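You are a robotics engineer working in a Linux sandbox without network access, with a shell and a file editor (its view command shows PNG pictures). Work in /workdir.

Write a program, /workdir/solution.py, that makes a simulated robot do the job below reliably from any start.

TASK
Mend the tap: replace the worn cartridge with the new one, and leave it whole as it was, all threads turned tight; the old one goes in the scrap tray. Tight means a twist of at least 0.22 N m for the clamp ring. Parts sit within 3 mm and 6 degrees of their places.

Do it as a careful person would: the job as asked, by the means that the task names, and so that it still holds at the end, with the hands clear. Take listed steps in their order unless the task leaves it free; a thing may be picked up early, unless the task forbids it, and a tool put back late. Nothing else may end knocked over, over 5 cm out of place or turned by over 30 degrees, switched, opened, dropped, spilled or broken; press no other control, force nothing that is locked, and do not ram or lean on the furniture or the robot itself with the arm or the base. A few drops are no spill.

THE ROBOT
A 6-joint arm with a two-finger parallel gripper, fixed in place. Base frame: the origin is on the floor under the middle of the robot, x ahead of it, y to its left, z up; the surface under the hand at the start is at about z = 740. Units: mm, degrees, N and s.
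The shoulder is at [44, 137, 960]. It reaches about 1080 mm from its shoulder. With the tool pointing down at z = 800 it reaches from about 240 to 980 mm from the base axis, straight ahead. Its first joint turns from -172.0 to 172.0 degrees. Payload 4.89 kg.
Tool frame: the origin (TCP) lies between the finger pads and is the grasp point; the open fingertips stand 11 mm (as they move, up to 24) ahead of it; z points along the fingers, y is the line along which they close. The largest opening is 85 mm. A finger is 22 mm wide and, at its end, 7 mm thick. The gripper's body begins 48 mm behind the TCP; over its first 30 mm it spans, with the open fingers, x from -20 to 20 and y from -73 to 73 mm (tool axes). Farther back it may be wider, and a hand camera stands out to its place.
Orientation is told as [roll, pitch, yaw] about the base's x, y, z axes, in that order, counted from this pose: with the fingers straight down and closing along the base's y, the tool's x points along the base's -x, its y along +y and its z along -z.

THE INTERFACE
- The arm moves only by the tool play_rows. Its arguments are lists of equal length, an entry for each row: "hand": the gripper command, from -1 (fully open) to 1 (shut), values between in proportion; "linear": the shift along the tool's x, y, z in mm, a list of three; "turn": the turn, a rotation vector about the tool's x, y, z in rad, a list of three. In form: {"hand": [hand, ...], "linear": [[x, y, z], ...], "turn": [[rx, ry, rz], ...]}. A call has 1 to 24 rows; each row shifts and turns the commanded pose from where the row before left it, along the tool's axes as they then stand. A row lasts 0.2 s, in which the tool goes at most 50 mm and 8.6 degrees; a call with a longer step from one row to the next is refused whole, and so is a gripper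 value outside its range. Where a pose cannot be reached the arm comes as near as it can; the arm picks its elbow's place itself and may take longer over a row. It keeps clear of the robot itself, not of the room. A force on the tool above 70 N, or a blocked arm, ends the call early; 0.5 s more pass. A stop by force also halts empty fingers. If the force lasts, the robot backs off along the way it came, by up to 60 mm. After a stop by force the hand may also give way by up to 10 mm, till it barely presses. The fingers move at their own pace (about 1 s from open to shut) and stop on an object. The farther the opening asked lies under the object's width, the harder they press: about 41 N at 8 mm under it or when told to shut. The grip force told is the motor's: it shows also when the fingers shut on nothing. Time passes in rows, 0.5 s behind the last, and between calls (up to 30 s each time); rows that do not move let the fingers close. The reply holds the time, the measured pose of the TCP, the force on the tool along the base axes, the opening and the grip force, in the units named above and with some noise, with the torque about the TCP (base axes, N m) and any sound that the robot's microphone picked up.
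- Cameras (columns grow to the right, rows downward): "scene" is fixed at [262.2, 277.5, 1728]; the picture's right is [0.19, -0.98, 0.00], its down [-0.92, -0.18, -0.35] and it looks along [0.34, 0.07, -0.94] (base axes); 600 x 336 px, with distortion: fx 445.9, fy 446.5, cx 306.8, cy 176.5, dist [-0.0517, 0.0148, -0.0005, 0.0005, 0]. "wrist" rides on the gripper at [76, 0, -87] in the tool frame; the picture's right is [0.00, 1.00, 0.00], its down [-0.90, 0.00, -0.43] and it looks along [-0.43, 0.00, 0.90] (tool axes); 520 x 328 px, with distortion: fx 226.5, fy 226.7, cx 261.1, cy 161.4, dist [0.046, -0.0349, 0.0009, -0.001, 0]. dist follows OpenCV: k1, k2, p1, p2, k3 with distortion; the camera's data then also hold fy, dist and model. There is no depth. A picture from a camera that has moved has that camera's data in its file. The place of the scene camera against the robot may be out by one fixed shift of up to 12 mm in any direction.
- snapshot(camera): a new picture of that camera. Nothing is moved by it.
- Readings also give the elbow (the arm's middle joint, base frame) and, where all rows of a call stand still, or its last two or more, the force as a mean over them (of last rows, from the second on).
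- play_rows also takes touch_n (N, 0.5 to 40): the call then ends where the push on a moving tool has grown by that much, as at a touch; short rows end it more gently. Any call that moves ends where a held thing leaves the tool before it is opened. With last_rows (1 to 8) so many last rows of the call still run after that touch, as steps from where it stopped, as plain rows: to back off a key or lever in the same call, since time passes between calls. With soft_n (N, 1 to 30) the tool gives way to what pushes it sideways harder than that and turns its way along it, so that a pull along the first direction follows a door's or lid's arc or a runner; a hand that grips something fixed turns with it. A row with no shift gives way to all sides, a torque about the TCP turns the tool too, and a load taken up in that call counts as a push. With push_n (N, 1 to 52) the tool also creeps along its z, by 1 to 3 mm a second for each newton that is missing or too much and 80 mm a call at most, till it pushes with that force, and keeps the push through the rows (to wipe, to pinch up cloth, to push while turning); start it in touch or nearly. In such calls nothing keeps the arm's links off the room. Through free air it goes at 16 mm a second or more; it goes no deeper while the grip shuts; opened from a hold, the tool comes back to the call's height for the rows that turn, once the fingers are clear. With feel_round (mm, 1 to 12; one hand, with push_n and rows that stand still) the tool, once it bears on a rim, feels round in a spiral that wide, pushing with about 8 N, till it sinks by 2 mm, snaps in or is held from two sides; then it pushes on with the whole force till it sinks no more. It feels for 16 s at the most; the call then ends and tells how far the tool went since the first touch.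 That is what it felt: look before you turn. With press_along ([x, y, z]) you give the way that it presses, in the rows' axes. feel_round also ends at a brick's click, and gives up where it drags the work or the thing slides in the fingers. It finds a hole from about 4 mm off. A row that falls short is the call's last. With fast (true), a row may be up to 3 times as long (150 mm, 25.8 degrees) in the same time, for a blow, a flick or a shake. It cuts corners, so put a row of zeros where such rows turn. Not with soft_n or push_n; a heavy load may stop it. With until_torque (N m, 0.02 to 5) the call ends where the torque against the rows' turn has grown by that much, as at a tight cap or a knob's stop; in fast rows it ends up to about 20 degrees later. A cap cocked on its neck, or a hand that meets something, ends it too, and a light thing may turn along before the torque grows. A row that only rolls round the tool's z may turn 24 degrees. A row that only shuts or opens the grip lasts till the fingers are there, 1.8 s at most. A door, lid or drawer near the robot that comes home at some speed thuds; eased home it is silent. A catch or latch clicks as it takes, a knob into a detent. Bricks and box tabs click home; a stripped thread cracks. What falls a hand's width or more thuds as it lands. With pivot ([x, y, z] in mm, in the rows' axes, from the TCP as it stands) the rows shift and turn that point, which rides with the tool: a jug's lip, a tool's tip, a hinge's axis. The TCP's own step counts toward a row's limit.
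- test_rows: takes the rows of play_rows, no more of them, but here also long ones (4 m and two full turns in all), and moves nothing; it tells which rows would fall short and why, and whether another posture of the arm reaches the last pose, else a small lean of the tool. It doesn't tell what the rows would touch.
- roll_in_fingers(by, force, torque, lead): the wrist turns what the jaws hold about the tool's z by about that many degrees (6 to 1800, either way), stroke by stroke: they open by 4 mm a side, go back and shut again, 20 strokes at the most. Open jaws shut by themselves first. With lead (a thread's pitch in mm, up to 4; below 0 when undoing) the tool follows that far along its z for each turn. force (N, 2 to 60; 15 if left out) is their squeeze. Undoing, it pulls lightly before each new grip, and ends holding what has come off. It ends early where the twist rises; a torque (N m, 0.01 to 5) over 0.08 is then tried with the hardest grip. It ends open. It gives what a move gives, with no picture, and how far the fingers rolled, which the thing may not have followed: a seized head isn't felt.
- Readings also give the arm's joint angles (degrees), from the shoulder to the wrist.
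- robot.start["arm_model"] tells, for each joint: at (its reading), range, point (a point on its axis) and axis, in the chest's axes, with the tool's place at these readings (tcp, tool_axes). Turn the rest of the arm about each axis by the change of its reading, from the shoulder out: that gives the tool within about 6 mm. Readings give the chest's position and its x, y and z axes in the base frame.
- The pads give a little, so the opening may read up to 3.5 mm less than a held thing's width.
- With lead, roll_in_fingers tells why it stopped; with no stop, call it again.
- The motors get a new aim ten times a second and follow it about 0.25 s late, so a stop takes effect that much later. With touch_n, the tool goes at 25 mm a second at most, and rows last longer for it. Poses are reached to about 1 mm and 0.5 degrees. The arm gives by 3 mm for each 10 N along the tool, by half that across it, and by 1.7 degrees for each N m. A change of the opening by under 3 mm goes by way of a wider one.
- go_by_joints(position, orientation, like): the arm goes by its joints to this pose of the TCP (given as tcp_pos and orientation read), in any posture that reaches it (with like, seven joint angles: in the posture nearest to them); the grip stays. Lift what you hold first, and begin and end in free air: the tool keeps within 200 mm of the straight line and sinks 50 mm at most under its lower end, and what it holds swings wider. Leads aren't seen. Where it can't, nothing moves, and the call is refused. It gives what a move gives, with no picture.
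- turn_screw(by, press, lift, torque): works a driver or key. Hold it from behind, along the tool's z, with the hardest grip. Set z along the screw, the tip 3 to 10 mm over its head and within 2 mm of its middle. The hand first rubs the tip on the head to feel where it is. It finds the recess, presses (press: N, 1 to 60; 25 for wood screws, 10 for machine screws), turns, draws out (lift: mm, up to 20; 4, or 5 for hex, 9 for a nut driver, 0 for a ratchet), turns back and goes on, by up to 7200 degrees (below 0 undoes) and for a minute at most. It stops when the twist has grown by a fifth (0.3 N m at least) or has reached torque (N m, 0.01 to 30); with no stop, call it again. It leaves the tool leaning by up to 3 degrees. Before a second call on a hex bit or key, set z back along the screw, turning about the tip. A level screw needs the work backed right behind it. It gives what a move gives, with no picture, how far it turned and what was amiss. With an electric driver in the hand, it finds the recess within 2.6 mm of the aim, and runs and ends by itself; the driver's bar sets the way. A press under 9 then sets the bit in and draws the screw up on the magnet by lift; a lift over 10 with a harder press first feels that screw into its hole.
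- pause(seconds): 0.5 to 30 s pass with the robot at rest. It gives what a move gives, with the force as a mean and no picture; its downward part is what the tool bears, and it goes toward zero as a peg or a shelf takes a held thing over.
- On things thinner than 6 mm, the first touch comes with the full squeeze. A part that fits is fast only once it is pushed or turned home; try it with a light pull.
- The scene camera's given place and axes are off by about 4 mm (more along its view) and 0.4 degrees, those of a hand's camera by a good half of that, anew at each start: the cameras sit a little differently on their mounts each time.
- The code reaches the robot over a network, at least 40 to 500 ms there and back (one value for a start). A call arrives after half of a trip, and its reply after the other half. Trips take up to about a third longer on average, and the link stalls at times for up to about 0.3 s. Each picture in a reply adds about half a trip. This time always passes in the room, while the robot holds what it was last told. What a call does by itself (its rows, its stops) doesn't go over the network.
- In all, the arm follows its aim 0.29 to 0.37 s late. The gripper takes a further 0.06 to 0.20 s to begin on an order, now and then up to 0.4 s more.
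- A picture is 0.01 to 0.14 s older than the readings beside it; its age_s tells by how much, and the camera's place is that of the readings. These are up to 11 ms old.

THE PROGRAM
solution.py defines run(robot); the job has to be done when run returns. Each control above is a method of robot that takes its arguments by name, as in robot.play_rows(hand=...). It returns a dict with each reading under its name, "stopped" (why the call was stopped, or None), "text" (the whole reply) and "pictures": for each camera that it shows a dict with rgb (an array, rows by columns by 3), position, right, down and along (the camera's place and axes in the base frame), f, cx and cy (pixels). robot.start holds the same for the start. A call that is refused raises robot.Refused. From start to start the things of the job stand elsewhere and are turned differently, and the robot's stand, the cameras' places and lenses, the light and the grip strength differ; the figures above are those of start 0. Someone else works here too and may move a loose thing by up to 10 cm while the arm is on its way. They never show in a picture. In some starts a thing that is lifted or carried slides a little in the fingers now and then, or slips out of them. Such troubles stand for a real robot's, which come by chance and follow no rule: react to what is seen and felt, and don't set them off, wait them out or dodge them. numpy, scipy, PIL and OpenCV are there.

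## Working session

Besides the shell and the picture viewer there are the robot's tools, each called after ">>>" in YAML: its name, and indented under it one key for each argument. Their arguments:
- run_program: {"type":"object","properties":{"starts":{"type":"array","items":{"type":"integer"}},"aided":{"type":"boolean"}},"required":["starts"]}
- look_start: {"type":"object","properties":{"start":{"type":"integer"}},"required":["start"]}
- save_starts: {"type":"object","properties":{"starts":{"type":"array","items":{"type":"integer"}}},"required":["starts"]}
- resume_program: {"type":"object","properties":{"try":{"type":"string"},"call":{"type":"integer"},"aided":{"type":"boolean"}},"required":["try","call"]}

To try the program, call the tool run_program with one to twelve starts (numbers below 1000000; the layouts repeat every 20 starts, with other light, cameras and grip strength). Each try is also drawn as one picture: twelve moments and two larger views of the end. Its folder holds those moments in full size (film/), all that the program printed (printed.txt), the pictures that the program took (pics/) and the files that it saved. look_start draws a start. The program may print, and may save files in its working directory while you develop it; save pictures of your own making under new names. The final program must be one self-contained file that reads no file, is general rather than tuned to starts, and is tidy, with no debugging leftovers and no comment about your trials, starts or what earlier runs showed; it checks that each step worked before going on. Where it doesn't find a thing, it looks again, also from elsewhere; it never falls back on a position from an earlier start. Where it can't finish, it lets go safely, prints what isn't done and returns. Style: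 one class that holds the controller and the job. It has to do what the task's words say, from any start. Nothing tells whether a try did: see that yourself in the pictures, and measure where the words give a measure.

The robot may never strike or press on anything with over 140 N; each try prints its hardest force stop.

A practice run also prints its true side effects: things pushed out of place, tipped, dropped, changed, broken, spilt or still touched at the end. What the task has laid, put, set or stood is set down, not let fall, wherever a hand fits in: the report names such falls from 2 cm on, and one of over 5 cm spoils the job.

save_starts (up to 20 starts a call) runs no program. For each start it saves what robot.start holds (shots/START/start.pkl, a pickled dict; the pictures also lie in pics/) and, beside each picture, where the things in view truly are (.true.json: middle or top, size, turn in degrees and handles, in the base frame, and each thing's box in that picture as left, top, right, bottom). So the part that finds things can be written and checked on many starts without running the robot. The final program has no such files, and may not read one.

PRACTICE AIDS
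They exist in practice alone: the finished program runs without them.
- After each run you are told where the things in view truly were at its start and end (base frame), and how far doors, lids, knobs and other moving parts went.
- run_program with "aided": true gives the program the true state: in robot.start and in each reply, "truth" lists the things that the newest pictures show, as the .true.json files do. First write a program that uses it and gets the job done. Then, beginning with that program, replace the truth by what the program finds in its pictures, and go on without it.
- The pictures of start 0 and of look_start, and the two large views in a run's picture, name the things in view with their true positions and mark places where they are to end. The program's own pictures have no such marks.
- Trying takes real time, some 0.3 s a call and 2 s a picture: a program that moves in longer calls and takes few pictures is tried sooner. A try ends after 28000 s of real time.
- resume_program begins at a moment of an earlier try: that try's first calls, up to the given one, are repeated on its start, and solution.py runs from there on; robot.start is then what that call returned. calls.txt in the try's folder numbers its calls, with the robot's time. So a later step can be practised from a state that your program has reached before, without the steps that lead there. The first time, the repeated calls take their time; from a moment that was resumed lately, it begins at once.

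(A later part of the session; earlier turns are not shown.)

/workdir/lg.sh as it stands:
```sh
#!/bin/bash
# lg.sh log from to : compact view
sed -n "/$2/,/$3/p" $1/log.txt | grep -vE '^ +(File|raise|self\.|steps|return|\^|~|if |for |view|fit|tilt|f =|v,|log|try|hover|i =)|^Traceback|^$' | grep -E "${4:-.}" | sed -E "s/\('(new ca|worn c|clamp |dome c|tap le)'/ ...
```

>>> run_program:
  starts: [64,65,66,67,68,69,70,71,72,73,74,75]
  aided: true

```text
start 64: the program ran to its end; ended at 617 s after 379 calls; force stops 1, the hardest at 70 N; side effects: none; picture: runs/019_start64/film.png
truly, at the start (base frame, mm): new cartridge middle [587.0, 329.0, 773.0], turned -85.0 degrees; dome cover middle [580.0, 500.0, 837.0], turned -90.0 degrees; tap lever middle [546.0, 500.0, 874.0], turned -90.0 degrees; mixer scrap top [595.0, 190.0, 744.0], turned -90.0 degrees
truly, at the end (base frame, mm): new cartridge middle [580.0, 500.0, 841.0], turned -86.0 degrees; clamp ring middle [406.0, 559.0, 765.0], turned -90.0 degrees; dome cover middle [500.0, 360.0, 756.0], turned -90.0 degrees; tap lever middle [411.0, 423.0, 753.0], turned -60.0 degrees; worn cartridge middle [595.0, 191.0, 777.0], turned -90.0 degrees; mixer scrap top [595.0, 190.0, 744.0], turned -90.0 degrees
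Trying to fit the new cartridge: the new cartridge is not where it was seen.
Trying to fit the clamp ring: the clamp ring stands 5 mm over its seat.
Trying to fit the clamp ring: the clamp ring slipped out of the fingers.
Trying to fit the clamp ring: the clamp ring is not where it was seen.
Trying to fit the clamp ring: the clamp ring is not where it was seen.
Trying to fit the clamp ring: the clamp ring is not where it was seen.
Trying to fit the clamp ring: the clamp ring is not where it was seen.
Not done: fit the clamp ring; fit the dome cover; fit the lever.

start 65: the program ran to its end; ended at 623 s after 369 calls; force stops 0; side effects: none; picture: runs/019_start65/film.png
truly, at the start (base frame, mm): new cartridge middle [115.0, 575.0, 773.0], turned 94.0 degrees; dome cover middle [198.0, 693.0, 837.0], turned -45.0 degrees; tap lever middle [174.0, 669.0, 874.0], turned -45.0 degrees; mixer scrap top [371.0, 716.0, 744.0], turned 150.0 degrees; scrap tray middle [371.0, 716.0, 755.0], turned 150.0 degrees
truly, at the end (base frame, mm): dome cover middle [198.0, 693.0, 837.0], turned -10.0 degrees; tap lever middle [173.0, 669.0, 865.0], turned -46.0 degrees; worn cartridge middle [373.0, 719.0, 777.0], turned -45.0 degrees; mixer scrap top [371.0, 716.0, 744.0], turned 150.0 degrees; scrap tray middle [371.0, 716.0, 755.0], turned 150.0 degrees; tap leaflet middle [483.0, 860.0, 873.0], turned -45.0 degrees
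Trying to take off the lever: the lever slipped out of the fingers.
The tap is mended.

start 66: the program ran to its end; ended at 529 s after 305 calls; force stops 0; side effects: none; picture: runs/019_start66/film.png
truly, at the start (base frame, mm): new cartridge middle [739.0, 463.0, 773.0], turned -178.0 degrees; dome cover middle [580.0, 450.0, 837.0], turned -90.0 degrees; tap lever middle [546.0, 450.0, 874.0], turned -90.0 degrees; mixer scrap top [730.0, 256.0, 744.0], turned 52.0 degrees
truly, at the end (base frame, mm): dome cover middle [580.0, 450.0, 837.0], turned -55.0 degrees; tap lever middle [547.0, 449.0, 874.0], turned -88.0 degrees; worn cartridge middle [730.0, 258.0, 777.0], turned -89.0 degrees; mixer scrap top [730.0, 256.0, 744.0], turned 52.0 degrees; scrap tray middle [730.0, 256.0, 755.0], turned 52.0 degrees; tap leaflet middle [929.0, 450.0, 873.0], turned -90.0 degrees
Trying to put the worn cartridge in the scrap tray: the worn cartridge slipped out of the fingers.
Trying to fit the dome cover: the dome cover slipped out of the fingers.
The tap is mended.

start 67: the program ran to its end; ended at 546 s after 271 calls; force stops 0; side effects: none; picture: runs/019_start67/film.png
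truly, at the start (base frame, mm): new cartridge middle [745.0, 253.0, 773.0], turned -177.0 degrees; dome cover middle [680.0, 400.0, 837.0], turned -90.0 degrees; tap lever middle [646.0, 400.0, 874.0], turned -90.0 degrees; mixer scrap top [695.0, 90.0, 744.0], turned -90.0 degrees
truly, at the end (base frame, mm): dome cover middle [680.0, 400.0, 837.0], turned -59.0 degrees; tap lever middle [647.0, 400.0, 874.0], turned -89.0 degrees; worn cartridge middle [696.0, 91.0, 777.0], turned -91.0 degrees; mixer scrap top [695.0, 90.0, 744.0], turned -90.0 degrees; tap leaflet middle [952.0, 429.0, 873.0], turned -85.0 degrees
The tap is mended.

start 68: the program ran to its end; ended at 569 s after 281 calls; force stops 0; side effects: none; picture: runs/019_start68/film.png
truly, at the start (base frame, mm): new cartridge middle [556.0, 270.0, 773.0], turned -38.0 degrees; dome cover middle [580.0, 450.0, 837.0], turned -90.0 degrees; tap lever middle [546.0, 450.0, 874.0], turned -90.0 degrees; mixer scrap top [706.0, 312.0, 744.0], turned 177.0 degrees; scrap tray middle [706.0, 312.0, 755.0], turned 177.0 degrees
truly, at the end (base frame, mm): dome cover middle [580.0, 450.0, 837.0], turned -124.0 degrees; tap lever middle [547.0, 451.0, 874.0], turned -92.0 degrees; worn cartridge middle [709.0, 312.0, 777.0], turned -93.0 degrees; mixer scrap top [706.0, 312.0, 744.0], turned 177.0 degrees; scrap tray middle [706.0, 312.0, 755.0], turned 177.0 degrees; tap leaflet middle [914.0, 440.0, 873.0], turned -86.0 degrees
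Trying to take off the clamp ring: the clamp ring slipped out of the fingers.
The tap is mended.

start 69: the program ran to its end; ended at 666 s after 313 calls; force stops 0; side effects: none; picture: runs/019_start69/film.png
truly, at the start (base frame, mm): new cartridge middle [541.0, 387.0, 773.0], turned 81.0 degrees; dome cover middle [630.0, 450.0, 837.0], turned -90.0 degrees; tap lever middle [596.0, 450.0, 874.0], turned -90.0 degrees; mixer scrap top [645.0, 140.0, 744.0], turned -90.0 degrees
truly, at the end (base frame, mm): dome cover middle [630.0, 450.0, 837.0], turned -121.0 degrees; tap lever middle [597.0, 450.0, 874.0], turned -89.0 degrees; worn cartridge middle [647.0, 140.0, 777.0], turned -90.0 degrees; mixer scrap top [645.0, 140.0, 744.0], turned -90.0 degrees; tap leaflet middle [873.0, 525.0, 873.0], turned -78.0 degrees
Trying to fit the lever: the lever does not sit in its place.
The tap is mended.

start 70: the program ran to its end; ended at 453 s after 263 calls; force stops 0; side effects: none; picture: runs/019_start70/film.png
truly, at the start (base frame, mm): new cartridge middle [474.0, 513.0, 773.0], turned 63.0 degrees; dome cover middle [680.0, 550.0, 837.0], turned -90.0 degrees; tap lever middle [646.0, 550.0, 874.0], turned -90.0 degrees; mixer scrap top [748.0, 387.0, 744.0], turned 7.0 degrees
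truly, at the end (base frame, mm): dome cover middle [680.0, 550.0, 837.0], turned -121.0 degrees; tap lever middle [646.0, 550.0, 874.0], turned -89.0 degrees; worn cartridge middle [750.0, 389.0, 777.0], turned -90.0 degrees; mixer scrap top [748.0, 387.0, 744.0], turned 7.0 degrees; scrap tray middle [748.0, 387.0, 755.0], turned 7.0 degrees; tap leaflet middle [1003.0, 493.0, 873.0], turned -95.0 degrees
The tap is mended.

start 71: the program ran to its end; ended at 501 s after 287 calls; force stops 0; side effects: none; picture: runs/019_start71/film.png
truly, at the start (base frame, mm): new cartridge middle [653.0, 264.0, 773.0], turned 110.0 degrees; dome cover middle [580.0, 350.0, 837.0], turned -90.0 degrees; tap lever middle [546.0, 350.0, 874.0], turned -90.0 degrees; mixer scrap top [595.0, 40.0, 744.0], turned -90.0 degrees
truly, at the end (base frame, mm): dome cover middle [580.0, 350.0, 837.0], turned -58.0 degrees; tap lever middle [547.0, 349.0, 874.0], turned -89.0 degrees; worn cartridge middle [596.0, 40.0, 777.0], turned -91.0 degrees; mixer scrap top [595.0, 40.0, 744.0], turned -90.0 degrees; tap leaflet middle [855.0, 291.0, 873.0], turned -101.0 degrees
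Trying to fit the clamp ring: the clamp ring is not where it was seen.
The tap is mended.

start 72: the program ran to its end; ended at 577 s after 292 calls; force stops 0; side effects: none; picture: runs/019_start72/film.png
truly, at the start (base frame, mm): new cartridge middle [525.0, -362.0, 773.0], turned 27.0 degrees; dome cover middle [580.0, -150.0, 837.0], turned -90.0 degrees; tap lever middle [547.0, -150.0, 874.0], turned -90.0 degrees; mixer scrap top [677.0, -405.0, 744.0], turned -179.0 degrees
truly, at the end (base frame, mm): dome cover middle [580.0, -150.0, 837.0], turned -93.0 degrees; tap lever middle [547.0, -149.0, 874.0], turned -92.0 degrees; worn cartridge middle [679.0, -405.0, 777.0], turned -94.0 degrees; mixer scrap top [677.0, -405.0, 744.0], turned -179.0 degrees; tap leaflet middle [823.0, -92.0, 873.0], turned -86.0 degrees; scrap tray middle [677.0, -405.0, 755.0], turned -179.0 degrees
Trying to fit the dome cover: the dome cover slipped out of the fingers.
The tap is mended.

start 73: the program ran to its end; ended at 470 s after 271 calls; force stops 0; side effects: none; picture: runs/019_start73/film.png
truly, at the start (base frame, mm): new cartridge middle [514.0, 219.0, 773.0], turned -79.0 degrees; dome cover middle [580.0, 400.0, 837.0], turned -90.0 degrees; tap lever middle [546.0, 400.0, 874.0], turned -90.0 degrees; mixer scrap top [595.0, 90.0, 744.0], turned -90.0 degrees
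truly, at the end (base frame, mm): dome cover middle [580.0, 400.0, 837.0], turned -90.0 degrees; tap lever middle [546.0, 400.0, 874.0], turned -90.0 degrees; worn cartridge middle [597.0, 91.0, 777.0], turned -85.0 degrees; mixer scrap top [595.0, 90.0, 744.0], turned -90.0 degrees; tap leaflet middle [799.0, 425.0, 873.0], turned -99.0 degrees
Trying to take off the clamp ring: the clamp ring slipped out of the fingers.
The tap is mended.

start 74: the program ran to its end; ended at 534 s after 264 calls; force stops 0; side effects: none; picture: runs/019_start74/film.png
truly, at the start (base frame, mm): new cartridge middle [790.0, 219.0, 773.0], turned 0.0 degrees; dome cover middle [630.0, 450.0, 837.0], turned -90.0 degrees; tap lever middle [596.0, 450.0, 874.0], turned -90.0 degrees; mixer scrap top [646.0, 207.0, 744.0], turned -45.0 degrees
truly, at the end (base frame, mm): dome cover middle [630.0, 450.0, 837.0], turned -149.0 degrees; tap lever middle [597.0, 450.0, 874.0], turned -89.0 degrees; worn cartridge middle [648.0, 208.0, 777.0], turned -90.0 degrees; mixer scrap top [646.0, 207.0, 744.0], turned -45.0 degrees; tap leaflet middle [949.0, 498.0, 873.0], turned -82.0 degrees; scrap tray middle [646.0, 207.0, 755.0], turned -45.0 degrees
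The tap is mended.

start 75: the program ran to its end; ended at 539 s after 290 calls; force stops 0; side effects: none; picture: runs/019_start75/film.png
truly, at the start (base frame, mm): new cartridge middle [606.0, 276.0, 773.0], turned -151.0 degrees; dome cover middle [580.0, 450.0, 837.0], turned -90.0 degrees; tap lever middle [546.0, 450.0, 874.0], turned -90.0 degrees; mixer scrap top [721.0, 270.0, 744.0], turned -10.0 degrees
truly, at the end (base frame, mm): dome cover middle [580.0, 450.0, 837.0], turned -60.0 degrees; tap lever middle [546.0, 450.0, 874.0], turned -89.0 degrees; worn cartridge middle [722.0, 271.0, 777.0], turned -90.0 degrees; mixer scrap top [721.0, 270.0, 744.0], turned -10.0 degrees; scrap tray middle [721.0, 270.0, 755.0], turned -10.0 degrees; tap leaflet middle [920.0, 447.0, 873.0], turned -91.0 degrees
Trying to fit the new cartridge: the new cartridge is not where it was seen.
The tap is mended.
```

```bash
cd /workdir; ./lg.sh runs/019_start64 "Done: fit the new" "Not done" "" 210 | head -120
```

```text
>>>> Done: fit the new cartridge.
  locate ring
      #197 7  t 313.8 [-162.    19.5  188.1] [0.0, 0.6, 0.3] F [-0.2, 1.4, 0.3] Tz 0.01 w 40.5 0.0 
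      #198 picture 34 wrist [(new ca, [0.0, -0.1, 100.8], -86.0, 0), (clamp , [-159.9, 20.2, 11.8], 180.0, 0), (dome c, [-80.2, -139.9, 15.8], -90.0, 0), (tap le, [-169.1, -76.8, 12.8], -60.0, 0), (worn c, [14.
     search ring upright 0.91 [-160.9   19.8    0. ] yaw -29.7 tilt 0
   confirm ring upright 0.91 [-160.9   19.8    0. ] yaw -29.7 tilt 0
  located ring upright 0.91 [-160.9   19.8    0. ] yaw -29.7 tilt 0
    choose 1 of 12 room 11
      #200 4  t 315.8 [-161.9   19.8  189.2] [0.0, 0.6, 30.2] F [0.5, -0.3, 0.1] Tz -0.02 w 65.3 0.1 
      #201 6  t 317.7 [-162.8   19.5   67.6] [0.1, 0.2, 30.1] F [-0.4, 0.1, -0.1] Tz 0.01 w 65.3 0.1 
      #202 picture 35 wrist [(new ca, [0.0, -0.1, 100.8], -86.0, 0), (clamp , [-159.9, 20.2, 11.8], 180.0, 0), (dome c, [-80.2, -139.9, 15.8], -90.0, 0), (tap le, [-169.1, -76.8, 12.8], -60.0, 0)]
     refine ring 1  0.87 [-160.4   19.4    0. ] yaw -29.7 tilt 0 px 0.8
      #203 9 {'touch_n': 7} t 320.6 [-162.    19.1   24.2] [0.1, 0.2, 30.1] F [-0.3, -0.1, -0.6] Tz -0.01 w 65.3 0.0 
      #204 1  t 322.0 [-162.1   19.1   24.2] [0.1, 0.1, 30.1] F [0.3, 0.0, -0.6] Tz 0.01 w 48.1 9.5 
      #205 5  t 323.7 [-160.5   19.7   48.9] [0.1, 0.2, 30.1] F [0.3, -0.9, -1.1] Tz 0.03 w 48.1 9.8 
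      #206 8  t 326.0 [-159.5   19.8  188.7] [0.1, 0.2, 30.1] F [0.7, 0.0, -1.1] Tz 0.04 w 48.1 9.2 
      #207 21  t 330.9 [  0.9   0.  189.2] [0.0, 0.1, -179.2] F [0.0, -0.2, -1.0] Tz 0.0 w 48.1 9.7 
      #208 picture 36 wrist [(new ca, [0.0, -0.1, 100.8], -86.0, 0), (clamp , [-2.0, -0.1, 171.8], -35.0, 0), (dome c, [-80.2, -139.9, 15.8], -90.0, 0), (tap le, [-169.1, -76.8, 12.8], -60.0, 0), (worn c, [14.5
     refine ring 1  0.81 [ -3.2   0.1 158.9] yaw -179.3 tilt 3 px 2.4
      #209 4  t 332.8 [  0.5  -0.3 149.6] [0.0, 0.1, -179.2] F [0.5, 0.5, -0.2] Tz -0.01 w 48.1 9.1 
      #210 14 {'touch_n': 5} t 335.5 [ -0.1   0.  125.7] [0.0, 0.1, -179.2] F [-0.2, -0.2, -0.6] Tz 0.0 w 48.1 9.6 ['stopped in row 11: TOUCH']
      #211 1  t 336.6 [ -0.3   0.  126.6] [0.0, 0.1, -179.2] F [-0.2, 0.4, -0.9] Tz 0.0 w 48.1 26.6 
      #212 5 {'push_n': 8} t 338.4 [  0.1   0.  124.3] [-0.1, 0.0, -179.2] F [-1.7, -1.3, 7.8] Tz -0.02 w 48.1 27.4 
      #213 3 {'push_n': 12, 'feel_round': 5} t 345.4 [  1.8  -0.1 117.1] [-0.1, 0.0, -179.7] F [-0.3, -0.1, 1.1] Tz -0.01 w 48.1 26.6 ['the tool went since the first touch: [1.5, -0.2, -7.3]', 'stopped in row 3
>>>> Trying to fit the clamp ring: the clamp ring stands 5 mm over its seat.
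RuntimeError: the clamp ring stands 5 mm over its seat
      #214 6  t 346.5 [  1.3  -0.1 124.4] [0.0, -0.2, -179.7] F [0.5, -1.5, -1.2] Tz 0.01 w 48.1 27.2 ['stops so far: 1, the hardest at 70 N', 'stopped in row 3: the force on the tool passed its limit at 70 N (
      #215 24 {'touch_n': 5} t 347.6 [  1.3  -0.1 124.4] [-0.1, -0.2, -179.7] F [0.5, -0.4, -0.4] Tz 0.0 w 48.1 27.7 ['stops so far: 1, the hardest at 70 N', 'stopped in row 3: TOUCH']
      #216 1  t 348.5 [  1.3  -0.1 124.4] [-0.1, -0.2, -179.7] F [0.8, 3.5, -0.7] Tz -0.01 w 48.1 26.9 ['stops so far: 1, the hardest at 70 N']
      #217 1  t 349.8 [  0.1  -1.3 124.2] [-0.1, -0.2, -179.7] F [-0.2, -0.3, 0.2] Tz -0.04 w 64.1 0.0 ['stops so far: 1, the hardest at 70 N']
      #218 6  t 351.7 [  1.   -0.1 167.9] [-0.1, -0.2, -179.7] F [0.5, -0.1, -0.3] Tz 0.03 w 64.1 0.0 ['stops so far: 1, the hardest at 70 N']
      #219 4  t 353.2 [  1.4   0.  189.3] [-0.1, -0.2, -179.7] F [0.2, 0.0, 0.4] Tz 0.02 w 64.1 0.0 ['stops so far: 1, the hardest at 70 N']
  locate ring
      #221 23  t 358.6 [  0.5  -0.2 189.8] [0.0, -0.1, 0.2] F [0.2, 0.2, 0.4] Tz 0.01 w 64.1 0.1 ['stops so far: 1, the hardest at 70 N']
      #222 picture 37 wrist [(new ca, [1.0, -0.1, 100.8], -86.0, 0), (clamp , [0.0, -0.1, 99.8], -36.0, 0), (dome c, [-80.2, -139.9, 15.8], -90.0, 0), (tap le, [-169.1, -76.8, 12.8], -60.0, 0), (worn c, [14.5, 
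     refine ring 1  0.70 [-0.   0.  86.1] yaw 0.0 tilt 0 px 1.0
     refine ring 1  0.74 [ 2.8  0.1 84.5] yaw -0.0 tilt 2 px 1.4
     refine ring 1  0.72 [ 7.5  2.3 90.9] yaw -1.3 tilt 20 px 2.1
     refine ring 1  0.72 [ 6.7 -3.5 91.5] yaw 1.3 tilt 19 px 10.6
   on_tap ring fitted 0.70 [-0.   0.  86.1] yaw 0.0 tilt 0
  located ring fitted 0.70 [-0.   0.  86.1] yaw 0.0 tilt 0
      #223 15  t 362.9 [  0.6  -0.3 190. ] [-0.1, -0.2, -119.1] F [-0.2, 0.2, -0.1] Tz 0.02 w 69.2 0.1 ['stops so far: 1, the hardest at 70 N']
      #224 4  t 364.4 [ -0.1  -1.1 159.5] [-0.1, -0.2, -118.9] F [0.2, -0.6, 0.2] Tz 0.0 w 68.9 0.0 ['stops so far: 1, the hardest at 70 N']
      #225 10 {'touch_n': 7} t 367.1 [ -0.2  -1.2 109.4] [0.3, -0.1, -119.4] F [-0.3, 0.1, 0.3] Tz -0.02 w 68.9 0.1 ['stops so far: 1, the hardest at 70 N']
      #226 1  t 369.0 [ -0.6  -0.9 109.5] [0.2, 0.0, -119.4] F [-1.2, -0.1, 0.1] Tz 0.0 w 48.3 11.2 ['stops so far: 1, the hardest at 70 N']
      #227 1  t 370.1 [ -0.6  -0.9 109.5] [0.2, 0.0, -119.4] F [0.2, -0.1, 0.5] Tz 0.01 w 48.3 26.9 ['stops so far: 1, the hardest at 70 N']
      #228 15  t 374.0 [  1.1  -0.1 111.1] [-0.1, 0.1, -179.8] F [3.3, 4.0, -1.2] Tz -0.46 w 48.3 25.9 ['stops so far: 1, the hardest at 70 N']
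      #229 3  t 375.3 [ -0.3  -1.2 116.9] [-0.1, -0.1, -179.1] F [0.4, 0.1, -0.4] Tz 0.06 w 48.3 25.2 ['stops so far: 1, the hardest at 70 N']
      #230 3  t 376.7 [ -0.2  -1.2 116.7] [-0.1, -0.1, -179.1] F [0.0, 0.8, -1.1] Tz 0.0 w 48.3 25.2 ['stops so far: 1, the hardest at 70 N']
      #231 1  t 378.2 [ -0.2  -1.1 116.5] [-0.1, -0.1, -179.1] F [-0.1, 0.6, -0.8] Tz -0.01 w 48.3 12.0 ['stops so far: 1, the hardest at 70 N']
      #232 6  t 380.1 [ -0.1  -0.8 146.4] [-0.1, -0.1, -179.1] F [-0.1, -0.3, -1.1] Tz -0.02 w 48.3 11.7 ['stops so far: 1, the hardest at 70 N']
      #233 5  t 381.8 [  0.1  -0.5 189.8] [-0.1, -0.1, -179.1] F [-0.9, 0.9, -1.2] Tz 0.01 w 48.3 10.9 ['stops so far: 1, the hardest at 70 N']
      #234 picture 38 wrist [(new ca, [0.0, -0.1, 100.8], -86.0, 0), (clamp , [-1.0, -0.1, 178.8], -33.0, 0), (dome c, [-80.2, -139.9, 15.8], -90.0, 0), (tap le, [-169.1, -76.8, 12.8], -60.0, 0), (worn c, [14.5
    choose 16 of 150 room 25
      #236 24  t 388.1 [-141.8   18.6  189.4] [-0.3, -0.3, -6.6] F [0.7, 0.0, -0.9] Tz 0.0 w 48.3 11.5 ['stops so far: 1, the hardest at 70 N']
      #237 3  t 389.4 [-160.    21.2  190.4] [-0.1, -0.3, -29.9] F [0.4, -0.1, -1.4] Tz 0.0 w 48.3 11.7 ['stops so far: 1, the hardest at 70 N']
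      #238 8  t 391.7 [-160.5   20.9   68.3] [0.2, 0.0, -30.3] F [0.0, 0.7, -1.1] Tz 0.02 w 48.3 12.0 ['stops so far: 1, the hardest at 70 N']
      #239 19 {'touch_n': 4} t 395.1 [-160.3   21.1   22.1] [0.2, 0.0, -29.8] F [-0.5, -0.4, 0.6] Tz -0.03 w 48.3 11.8 ['stops so far: 1, the hardest at 70 N', 'stopped in row 14: TOUCH']
      #240 1  t 396.0 [-160.2   20.2   22.8] [0.2, 0.0, -29.8] F [0.5, -0.4, -0.4] Tz -0.01 w 48.3 12.1 ['stops so far: 1, the hardest at 70 N']
      #241 1  t 397.3 [-160.2   20.2   22.8] [0.2, 0.0, -29.8] F [0.7, -0.3, -0.8] Tz 0.06 w 64.8 0.1 ['stops so far: 1, the hardest at 70 N']
      #242 5  t 399.1 [-159.3   19.8   67.7] [0.2, 0.0, -29.8] F [0.0, -0.8, 0.1] Tz 0.0 w 64.8 0.2 ['stops so far: 1, the hardest at 70 N']
  locate ring
      #244 6  t 401.1 [-160.1   21.3  189. ] [0.2, 0.0, -29.8] F [-0.4, -0.2, -0.4] Tz -0.02 w 64.8 0.0 ['stops so far: 1, the hardest at 70 N']
      #245 4  t 402.6 [-159.7   21.9  190.4] [0.0, 0.0, 0.0] F [-0.8, -0.3, 0.0] Tz 0.02 w 64.8 0.1 ['stops so far: 1, the hardest at 70 N']
      #246 picture 39 wrist [(new ca, [0.0, -0.1, 100.8], -86.0, 0), (clamp , [-159.9, 19.2, 11.8], 116.0, 0), (dome c, [-80.2, -139.9, 15.8], -90.0, 0), (tap le, [-169.1, -76.8, 12.8], -60.0, 0), (worn c, [14.
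     search ring upright 0.91 [-160.3   19.4    0. ] yaw -29.9 tilt 0
   confirm ring upright 0.91 [-160.3   19.4    0. ] yaw -29.9 tilt 0
  located ring upright 0.91 [-160.3   19.4    0. ] yaw -29.9 tilt 0
    choose 1 of 12 room 11
      #248 4  t 404.6 [-160.1   19.9  191. ] [0.1, 0.0, 30.0] F [0.4, 1.1, 0.0] Tz -0.02 w 64.8 0.1 ['stops so far: 1, the hardest at 70 N']
      #249 6  t 406.5 [-159.6   18.5   69.4] [0.1, 0.0, 29.9] F [-1.1, -0.1, 0.1] Tz -0.03 w 64.8 0.0 ['stops so far: 1, the hardest at 70 N']
      #250 picture 40 wrist [(new ca, [0.0, -0.1, 100.8], -86.0, 0), (clamp , [-159.9, 19.2, 11.8], 116.0, 0), (dome c, [-80.2, -139.9, 15.8], -90.0, 0), (tap le, [-169.1, -76.8, 12.8], -60.0, 0)]
     refine ring 1  0.87 [-160.1   19.2    0. ] yaw -29.9 tilt 0 px 0.4
      #251 10 {'touch_n': 7} t 409.5 [-160.9   19.6   25.1] [0.1, 0.0, 29.9] F [0.6, 0.4, -0.5] Tz 0.01 w 64.8 0.0 ['stops so far: 1, the hardest at 70 N']
      #252 1  t 411.9 [-160.7   18.5   25.1] [0.1, 0.0, 29.9] F [-0.6, -0.5, -0.6] Tz 0.01 w 48.9 10.9 ['stops so far: 1, the hardest at 70 N']
      #253 5  t 413.6 [-160.3   19.4   48.7] [0.1, 0.0, 29.9] F [0.4, 0.0, -1.1] Tz 0.01 w 48.9 11.0 ['stops so far: 1, the hardest at 70 N']
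      #254 8  t 416.2 [-161.3   20.3  189.6] [-0.3, 0.2, 29.9] F [0.2, 0.0, 0.4] Tz 0.0 w 45.4 0.1 ['heard: thud', 'stops so far: 1, the hardest at 70 N', 'stopped in row 8: the held thing left the tool']
>>>> Trying to fit the clamp ring: the clamp ring slipped out of the fingers.
sed(goal, self.table + CLEAR - goal[2, 3]))
RuntimeError: the clamp ring slipped out of the fingers
      #255 1  t 417.1 [-161.3   20.3  189.6] [-0.3, 0.2, 29.9] F [-0.6, 0.4, 0.1] Tz 0.0 w 45.4 0.0 ['stops so far: 1, the hardest at 70 N']
      #256 1  t 418.4 [-161.3   20.3  189.6] [-0.3, 0.2, 29.9] F [0.2, -0.5, 0.1] Tz -0.02 w 62.1 0.0 ['stops so far: 1, the hardest at 70 N']
      #257 5  t 420.1 [-161.2   20.2  235.2] [-0.3, 0.2, 29.9] F [-0.7, 0.2, 0.0] Tz -0.02 w 62.1 0.1 ['stops so far: 1, the hardest at 70 N']
  locate ring
      #259 7  t 422.4 [  1.6   0.1 190.2] [-0.2, 0.1, 0.3] F [0.5, 0.6, 0.3] Tz -0.04 w 62.1 0.0 ['stops so far: 1, the hardest at 70 N']
      #260 picture 41 wrist [(new ca, [0.0, -0.1, 100.8], -86.0, 0), (dome c, [-80.2, -139.9, 15.8], -90.0, 0), (tap le, [-169.1, -76.8, 12.8], -60.0, 0), (worn c, [14.5, -309.1, 36.8], -90.0, 0)]
     refine ring 1  0.23 [-0.   0.  93.4] yaw 0.0 tilt 0 px 4.5
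     refine ring 1  0.38 [-16.1  -0.5  70.2] yaw 2.6 tilt 35 px 15.9
     refine ring 1  0.28 [ 6.5 -1.5 92.5] yaw 0.2 tilt 15 px 1.6
     refine ring 1  0.34 [-18.5  -4.3 141.3] yaw 2.7 tilt 26 px 17.5
   on_tap ring fitted 0.23 [-0.   0.  93.4] yaw 0.0 tilt 0
      #262 7  t 425.1 [ -0.2  -0.4 339.5] [-0.2, 0.1, 0.3] F [0.8, -0.3, 0.4] Tz 0.0 w 62.1 0.0 ['stops so far: 1, the hardest at 70 N']
      #263 picture 42 wrist [(new ca, [0.0, -0.1, 100.8], -86.0, 0), (clamp , [-181.8, 75.2, 11.8], -62.0, 180), (dome c, [-80.2, -139.9, 15.8], -90.0, 0), (tap le, [-169.1, -76.8, 12.8], -60.0, 0), (worn c, [1
      #265 8  t 427.8 [ -20.9 -219.4  340.5] [0.1, -0.1, -0.1] F [-0.5, 0.1, 0.5] Tz 0.0 w 62.1 0.1 ['stops so far: 1, the hardest at 70 N']
      #266 picture 43 wrist [(new ca, [0.0, -0.1, 100.8], -86.0, 0), (clamp , [-181.8, 75.2, 11.8], -62.0, 180), (dome c, [-80.2, -139.9, 15.8], -90.0, 0), (tap le, [-169.1, -76.8, 12.8], -60.0, 0), (worn c, [1
      #268 9  t 430.7 [-250.9 -130.3  339.7] [0.1, 0.0, -0.1] F [-0.3, 0.8, 0.4] Tz 0.0 w 62.1 0.1 ['stops so far: 1, the hardest at 70 N']
      #269 picture 44 wrist [(new ca, [0.0, -0.1, 100.8], -86.0, 0), (clamp , [-181.8, 75.2, 11.8], -62.0, 180), (dome c, [-80.2, -139.9, 15.8], -90.0, 0), (tap le, [-169.1, -76.8, 12.8], -60.0, 0)]
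      #271 9  t 433.6 [-251.3  130.7  340.1] [0.1, 0.0, -0.1] F [-0.1, 1.3, -0.5] Tz -0.01 w 62.1 0.0 ['stops so far: 1, the hardest at 70 N']
      #272 picture 45 wrist [(new ca, [0.0, -0.1, 100.8], -86.0, 0), (clamp , [-181.8, 75.2, 11.8], -62.0, 180), (dome c, [-80.2, -139.9, 15.8], -90.0, 0), (tap le, [-169.1, -76.8, 12.8], -60.0, 0), (worn c, [1
      test: short would fall short: row 1 (row 1: joint 3 at its end (1 is at the shoulder); short by 38.0 mm and 0.0 degrees; no clear posture reaches the la
      #275 8  t 436.4 [-41.3 192.9 340.7] [0.1, -0.1, -0.1] F [-0.3, 0.7, -0.7] Tz -0.03 w 62.1 0.0 ['stops so far: 1, the hardest at 70 N']
      #276 picture 46 wrist [(new ca, [0.0, -0.1, 100.8], -86.0, 0), (clamp , [-181.8, 75.2, 11.8], -62.0, 180), (dome c, [-80.2, -139.9, 15.8], -90.0, 0), (tap le, [-169.1, -76.8, 12.8], -60.0, 0), (worn c, [1
     search ring lying 0.61 [-181.3   65.5   24.3] yaw 10.0 tilt 90 | over 0.43 [-181.7   75.2   24. ] yaw -0.1 tilt 180 | upright 0.37 [-174.7   76.1    0. ] yaw -0.1 tilt 0
     search ring lying 0.09 [-323.3  254.7   24.3] yaw 12.7 tilt 90 | upright 0.03 [-396.6  239.6    0. ] yaw -0.1 tilt 0 | over 0.00 [-400.2  243.6   24. ] yaw -0.1 tilt 180
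     search ring lying 0.06 [-286.   444.6   24.3] yaw 155.8 tilt 90 | over 0.03 [-396.3  464.5   24. ] yaw -0.1 tilt 180 | upright 0.00 [-396.7  438.2    0. ] yaw -0.1 tilt 0
     search ring lying 0.04 [-309.1  485.9   24.3] yaw -62.9 tilt 90 | over 0.03 [-290.6  500.5   24. ] yaw -0.1 tilt 180 | upright 0.00 [-396.4  486.9    0. ] yaw -0.1 tilt 0
     search ring over 0.02 [-293.4  400.4   24. ] yaw -0.1 tilt 180 | upright 0.02 [-291.6  502.8    0. ] yaw -0.1 tilt 0 | lying 0.01 [-339.   254.    24.3] yaw -113.8 tilt 90
     search ring lying 0.07 [-293.3  372.4   24.3] yaw 60.3 tilt 90 | upright 0.03 [-396.4  361.9    0. ] yaw -0.1 tilt 0 | over 0.02 [-293.5  370.6   24. ] yaw -0.1 tilt 180
     search ring over 0.81 [-182.8   74.    24. ] yaw -0.1 tilt 180 | upright 0.71 [-185.4   73.6    0. ] yaw -0.1 tilt 0 | lying 0.61 [-179.7   78.9   24.3] yaw -115.6 tilt 90
     search ring over 0.81 [-182.8   74.    24. ] yaw -0.1 tilt 180 | upright 0.71 [-185.4   73.5    0. ] yaw -0.1 tilt 0 | lying 0.60 [-179.7   79.1   24.3] yaw -117.1 tilt 90
     search ring over 0.86 [-183.1   74.7   24. ] yaw -0.1 tilt 180 | upright 0.83 [-188.4   76.9    0. ] yaw -0.1 tilt 0 | lying 0.54 [-181.9   75.4   24.3] yaw 170.7 tilt 90
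     search ring over 0.86 [-183.1   74.7   24. ] yaw -0.1 tilt 180 | upright 0.83 [-188.4   76.9    0. ] yaw -0.1 tilt 0 | lying 0.56 [-182.6   76.    24.3] yaw 179.6 tilt 90
     search ring upright 0.89 [-180.3   79.     0. ] yaw -0.1 tilt 0 | over 0.82 [-183.3   74.6   24. ] yaw -0.1 tilt 180 | lying 0.62 [-182.4   75.5   24.3] yaw 134.8 tilt 90
     search ring upright 0.89 [-180.3   79.     0. ] yaw -0.1 tilt 0 | over 0.82 [-183.3   74.6   24. ] yaw -0.1 tilt 180 | lying 0.62 [-182.4   75.6   24.3] yaw 134.9 tilt 90
   inspect ring upright 0.89 [-180.3   79.     0. ] yaw -0.1 tilt 0
      #278 9  t 444.1 [-179.    79.4  190.2] [0.1, 0.1, 0.4] F [-0.3, 0.3, 0.0] Tz 0.01 w 62.1 0.0 ['stops so far: 1, the hardest at 70 N']
      #279 picture 47 wrist [(new ca, [0.0, -0.1, 100.8], -86.0, 0), (clamp , [-181.8, 75.2, 11.8], -62.0, 180), (dome c, [-80.2, -139.9, 15.8], -90.0, 0), (tap le, [-169.1, -76.8, 12.8], -60.0, 0), (worn c, [1
     search ring over 0.86 [-183.5   74.8   24. ] yaw -0.1 tilt 180 | upright 0.82 [-184.9   73.9    0. ] yaw -0.1 tilt 0 | lying 0.54 [-179.2   78.6   24.3] yaw -159.6 tilt 90
      #281 14  t 448.8 [-182.9   75.3  190.1] [0.0, 0.0, 110.3] F [0.3, 0.1, -0.3] Tz 0.03 w 62.1 0.1 ['stops so far: 1, the hardest at 70 N']
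      #282 picture 48 wrist [(new ca, [0.0, -0.1, 100.8], -86.0, 0), (clamp , [-181.8, 75.2, 11.8], -62.0, 180), (dome c, [-80.2, -139.9, 15.8], -90.0, 0), (tap le, [-169.1, -76.8, 12.8], -60.0, 0)]
```

View /workdir/runs/019_start65/film.png

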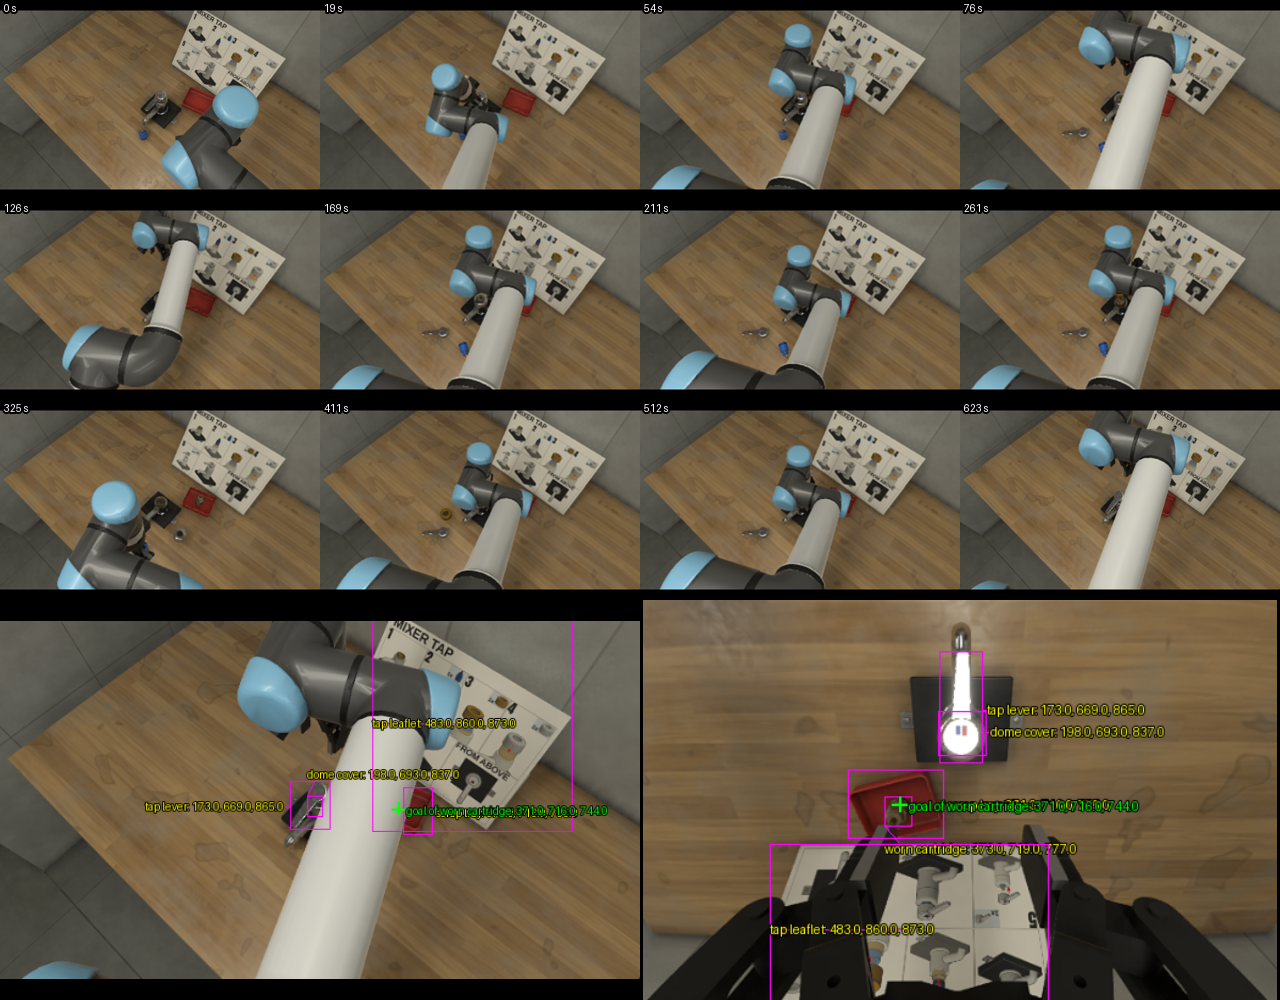

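```bash
cd /workdir; grep -n "" runs/019_start65/log.txt | sed -n '/Done: fit the dome/,$p' | grep -v "test: short" | sed -E "s/\[\('new ca.*\('tap le'/[(tap le/" | cut -c1-230 | tail -32; echo; ./lg.sh runs/019_start64 "picture 48" "Not done" "" 170 | sed -E "s/\[\(new ca.*//; s/\['stops so far.*//" | head -36
```

```text
598:     search lever upright 0.79 [-187.7   49.5    0. ] yaw -44.7 tilt 0
599:   confirm lever upright 0.79 [-187.7   49.5    0. ] yaw -44.7 tilt 0
600:  located lever upright 0.79 [-187.7   49.5    0. ] yaw -44.7 tilt 0
601:    choose 0 of 6 room 40
602:      #348 6  t 582.5 [-187.1   49.7   66.6] [0.0, 0.1, 0.1] F [-0.4, 0.7, 0.1] Tz 0.0 w 58.7 0.0 
603:      #349 picture 54 wrist [(tap le, [-211.9, 72.5, 12.2], -90.0, 0)]
604:     refine lever 1  0.72 [-187.2   49.6    0. ] yaw -44.7 tilt 0 px 0.7
605:      #350 9 {'touch_n': 7} t 585.6 [-187.6   49.8   21.7] [-0.1, 0.1, 0.6] F [0.3, -0.1, 0.1] Tz -0.01 w 58.7 0.0 
606:      #351 1  t 587.6 [-187.6   49.7   21.8] [-0.2, 0.1, 0.6] F [-0.4, 0.1, 0.5] Tz 0.0 w 42.2 10.1 
607:      #352 5  t 589.4 [-187.6   49.2   48.1] [-0.1, 0.1, 0.6] F [0.0, -0.3, -1.1] Tz 0.02 w 42.2 9.9 
608:      #353 8  t 591.8 [-187.4   49.7  189.2] [-0.2, 0.1, 0.6] F [-0.2, 1.0, -1.1] Tz -0.01 w 42.2 10.3 
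609:      #354 10  t 594.6 [ -0.5  -0.9 190.3] [-0.1, -0.3, 45.0] F [-1.0, -0.7, -1.3] Tz 0.0 w 42.2 10.2 
610:      #355 picture 55 wrist [(tap le, [-34.5, -0.5, 180.2], -45.0, 0), ('worn c', [142.1, -105.4, 36.2], -45.0, 0)]
611:     refine lever 1  0.72 [  4.8  -0.9 163. ] yaw 1.3 tilt 4 px 1.7
612:      #356 3  t 596.6 [ -0.5  -0.9 182. ] [0.2, -0.1, 43.7] F [-0.8, 0.4, -0.7] Tz -0.01 w 42.2 9.9 
613:      #357 14 {'touch_n': 5} t 600.0 [ -0.4  -0.2 150. ] [0.2, -0.1, 43.7] F [0.5, 1.2, -1.0] Tz -0.02 w 42.2 10.4 ['stopped in row 13: TOUCH']
614:      #358 1  t 601.2 [ -0.5  -0.2 150.3] [0.2, -0.1, 43.7] F [-0.9, 0.3, -1.5] Tz -0.03 w 42.2 21.0 
615:      #359 5 {'push_n': 8} t 603.1 [ -0.4  -0.2 149.9] [0.3, -0.2, 43.7] F [-0.5, -1.8, 7.5] Tz -0.03 w 42.2 20.4 
616:      #360 3 {'push_n': 12, 'feel_round': 5} t 609.1 [ -0.5  -0.6 150. ] [1.0, -0.4, 43.7] F [-1.7, -0.2, 0.6] Tz 0.02 w 42.2 20.0 ['the tool went since the first touch: [0.1, -0.4, 0.1]', 'stopped in row 3: it sank and bears 
617:      #361 5 {'push_n': 18} t 610.9 [  0.1  -0.6 147.4] [1.1, -0.6, 43.7] F [-0.6, -0.2, 13.0] Tz 0.02 w 42.2 20.7 
618:      #362 5 {'push_n': 26} t 612.7 [  0.8  -0.3 138.7] [1.2, -0.8, 43.7] F [-1.7, -0.5, 16.2] Tz -0.03 w 41.4 19.7 
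619:      #363 1  t 613.7 [  0.9  -0.2 138.7] [1.0, -0.5, 43.7] F [1.4, -0.4, 8.0] Tz 0.01 w 41.4 19.5 
620:      #364 1  t 616.0 [  0.8  -0.2 138.9] [0.9, -0.3, 43.7] F [1.2, 0.1, 0.5] Tz -0.01 w 57.1 0.0 
621:      #365 6  t 618.0 [ -1.   -1.2 178.4] [0.9, -0.3, 43.7] F [-0.2, -0.2, 0.2] Tz 0.03 w 57.1 0.1 
622:      #367 3  t 619.6 [ -0.3   0.1 187.1] [0.0, -0.1, 44.9] F [0.1, -0.2, 0.6] Tz -0.02 w 57.1 0.1 
623:      #368 picture 56 wrist [(tap le, [-34.5, 0.9, 124.2], -46.0, 28)]
624:     refine lever 1  0.59 [  0.    0.  117.3] yaw -0.6 tilt 0 px 2.5
625:   on_tap lever fitted 0.59 [  0.    0.  117.3] yaw -0.6 tilt 0
626:>>>> Done: fit the lever.
627:      #369 7  t 622.4 [ -2.1  -0.1 337.9] [0.0, -0.1, 44.9] F [0.6, 0.1, 0.8] Tz 0.01 w 57.1 0.1 
628:>>>> The tap is mended.
629:end t 622.4 cpu 98 calls 369 pictures 56

      #282 picture 48 wrist 
     search ring over 0.87 [-181.4   73.4   24. ] yaw -0.1 tilt 180 | upright 0.81 [-180.2   69.6    0. ] yaw -0.1 tilt 0 | lying 0.52 [-184.8   78.2   24.3] yaw -50.7 ti
     refine ring 2  0.85 [-181.6   74.1   24. ] yaw -1.5 tilt 180 px 1.6
     refine ring 2  0.87 [-181.2   73.7   22.1] yaw -2.0 tilt 176 px 1.0
     refine ring 2  0.77 [-181.7   73.5    0. ] yaw -2.6 tilt 0 px 2.7
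     refine ring 2  0.84 [-181.4   76.9   -9.9] yaw -4.4 tilt 13 px 0.3
     refine ring 2  0.48 [-182.3   78.    24.3] yaw -152.8 tilt 90 px 2.3
     refine ring 2  0.50 [-175.9   77.8   10.7] yaw 40.3 tilt 91 px 0.2
     refine ring 2  0.85 [-181.6   74.2   24. ] yaw -1.3 tilt 180 px 0.6
     refine ring 2  0.87 [-181.    73.6   22. ] yaw 1.9 tilt 176 px 1.1
     refine ring 2  0.77 [-181.6   73.6    0. ] yaw -2.6 tilt 0 px 3.5
     refine ring 2  0.85 [-178.6   79.1  -12.1] yaw -0.4 tilt 18 px 6.7
     refine ring 2  0.37 [-191.7   79.9   24.3] yaw -42.0 tilt 90 px 5.4
     refine ring 2  0.47 [-190.4   80.8   15.6] yaw 171.0 tilt 98 px 7.5
   -> over 0.85 [-181.6   74.1   24. ] yaw -1.5 tilt 180
  located ring over 0.85 [-181.6   74.1   24. ] yaw -1.5 tilt 180
    choose 0 of 24 room 40
      #284 15  t 454.9 [-186.   74.  190.] [0.0, -29.8, 0.1] F [-0.6, 0.6, -0.1] Tz 0.0 w 64.9 0.2 
      #285 6  t 456.9 [-185.8   74.2   69.8] [0.0, -29.8, 0.2] F [0.1, 0.0, -1.0] Tz 0.0 w 64.9 0.0 
      #286 picture 49 wrist 
     refine ring 1  0.81 [-183.3   75.1   24. ] yaw -1.5 tilt 180 px 2.2
      #287 9 {'touch_n': 7} t 459.9 [-187.4   75.1   24.3] [0.0, -29.8, 0.2] F [-0.4, 0.4, -0.2] Tz -0.02 w 64.9 0.0 
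      #288 1  t 461.8 [-187.4   75.1   24.4] [0.0, -30.4, 0.2] F [0.1, -0.2, 0.8] Tz 0.0 w 48.8 13.5 
      #289 5  t 463.5 [-188.6   76.1   51.4] [0.0, -30.3, 0.2] F [0.3, 0.2, -0.4] Tz -0.02 w 48.8 13.8 
      #290 8  t 465.8 [-189.2   75.2  190. ] [0.0, -29.9, 0.2] F [0.0, 0.3, -1.2] Tz -0.01 w 48.8 13.6 
      #291 picture 50 wrist 
    choose 0 of 80 room 40
      #293 17  t 470.6 [-200.8   79.8  190.2] [-0.1, -30.4, 131.8] F [-0.4, -0.1, -0.8] Tz 0.0 w 48.8 13.1 
      #294 14  t 474.1 [-200.1   80.5   74.3] [-0.3, 60.1, 131.7] F [-0.3, -0.6, -1.3] Tz 0.0 w 48.8 13.3 
      #295 19 {'touch_n': 4} t 477.5 [-199.6   80.2   28.9] [-0.2, 60.1, 131.7] F [0.0, 0.5, -0.8] Tz -0.01 w 48.5 12.7 
      #296 1  t 478.4 [-199.6   80.3   29.2] [-0.3, 60.1, 131.7] F [0.3, 1.2, -1.1] Tz 0.01 w 48.5 12.8 
      #297 1  t 479.7 [-199.6   80.3   29.2] [-0.3, 60.1, 131.7] F [-0.2, 0.6, 0.2] Tz 0.02 w 65.2 0.0 
      #298 5  t 481.4 [-226.4  108.9   50.3] [-0.2, 60.1, 131.7] F [-0.2, 0.1, -0.2] Tz 0.02 w 65.2 0.0 
  locate ring
   inspect ring other 0.00 [-198.5   78.9   23.9] yaw 38.2 tilt 90
      #300 7  t 483.6 [-225.7  109.5  190.1] [-0.3, 60.1, 131.7] F [-0.5, 0.3, -0.2] Tz -0.05 w 65.2 0.1 
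```

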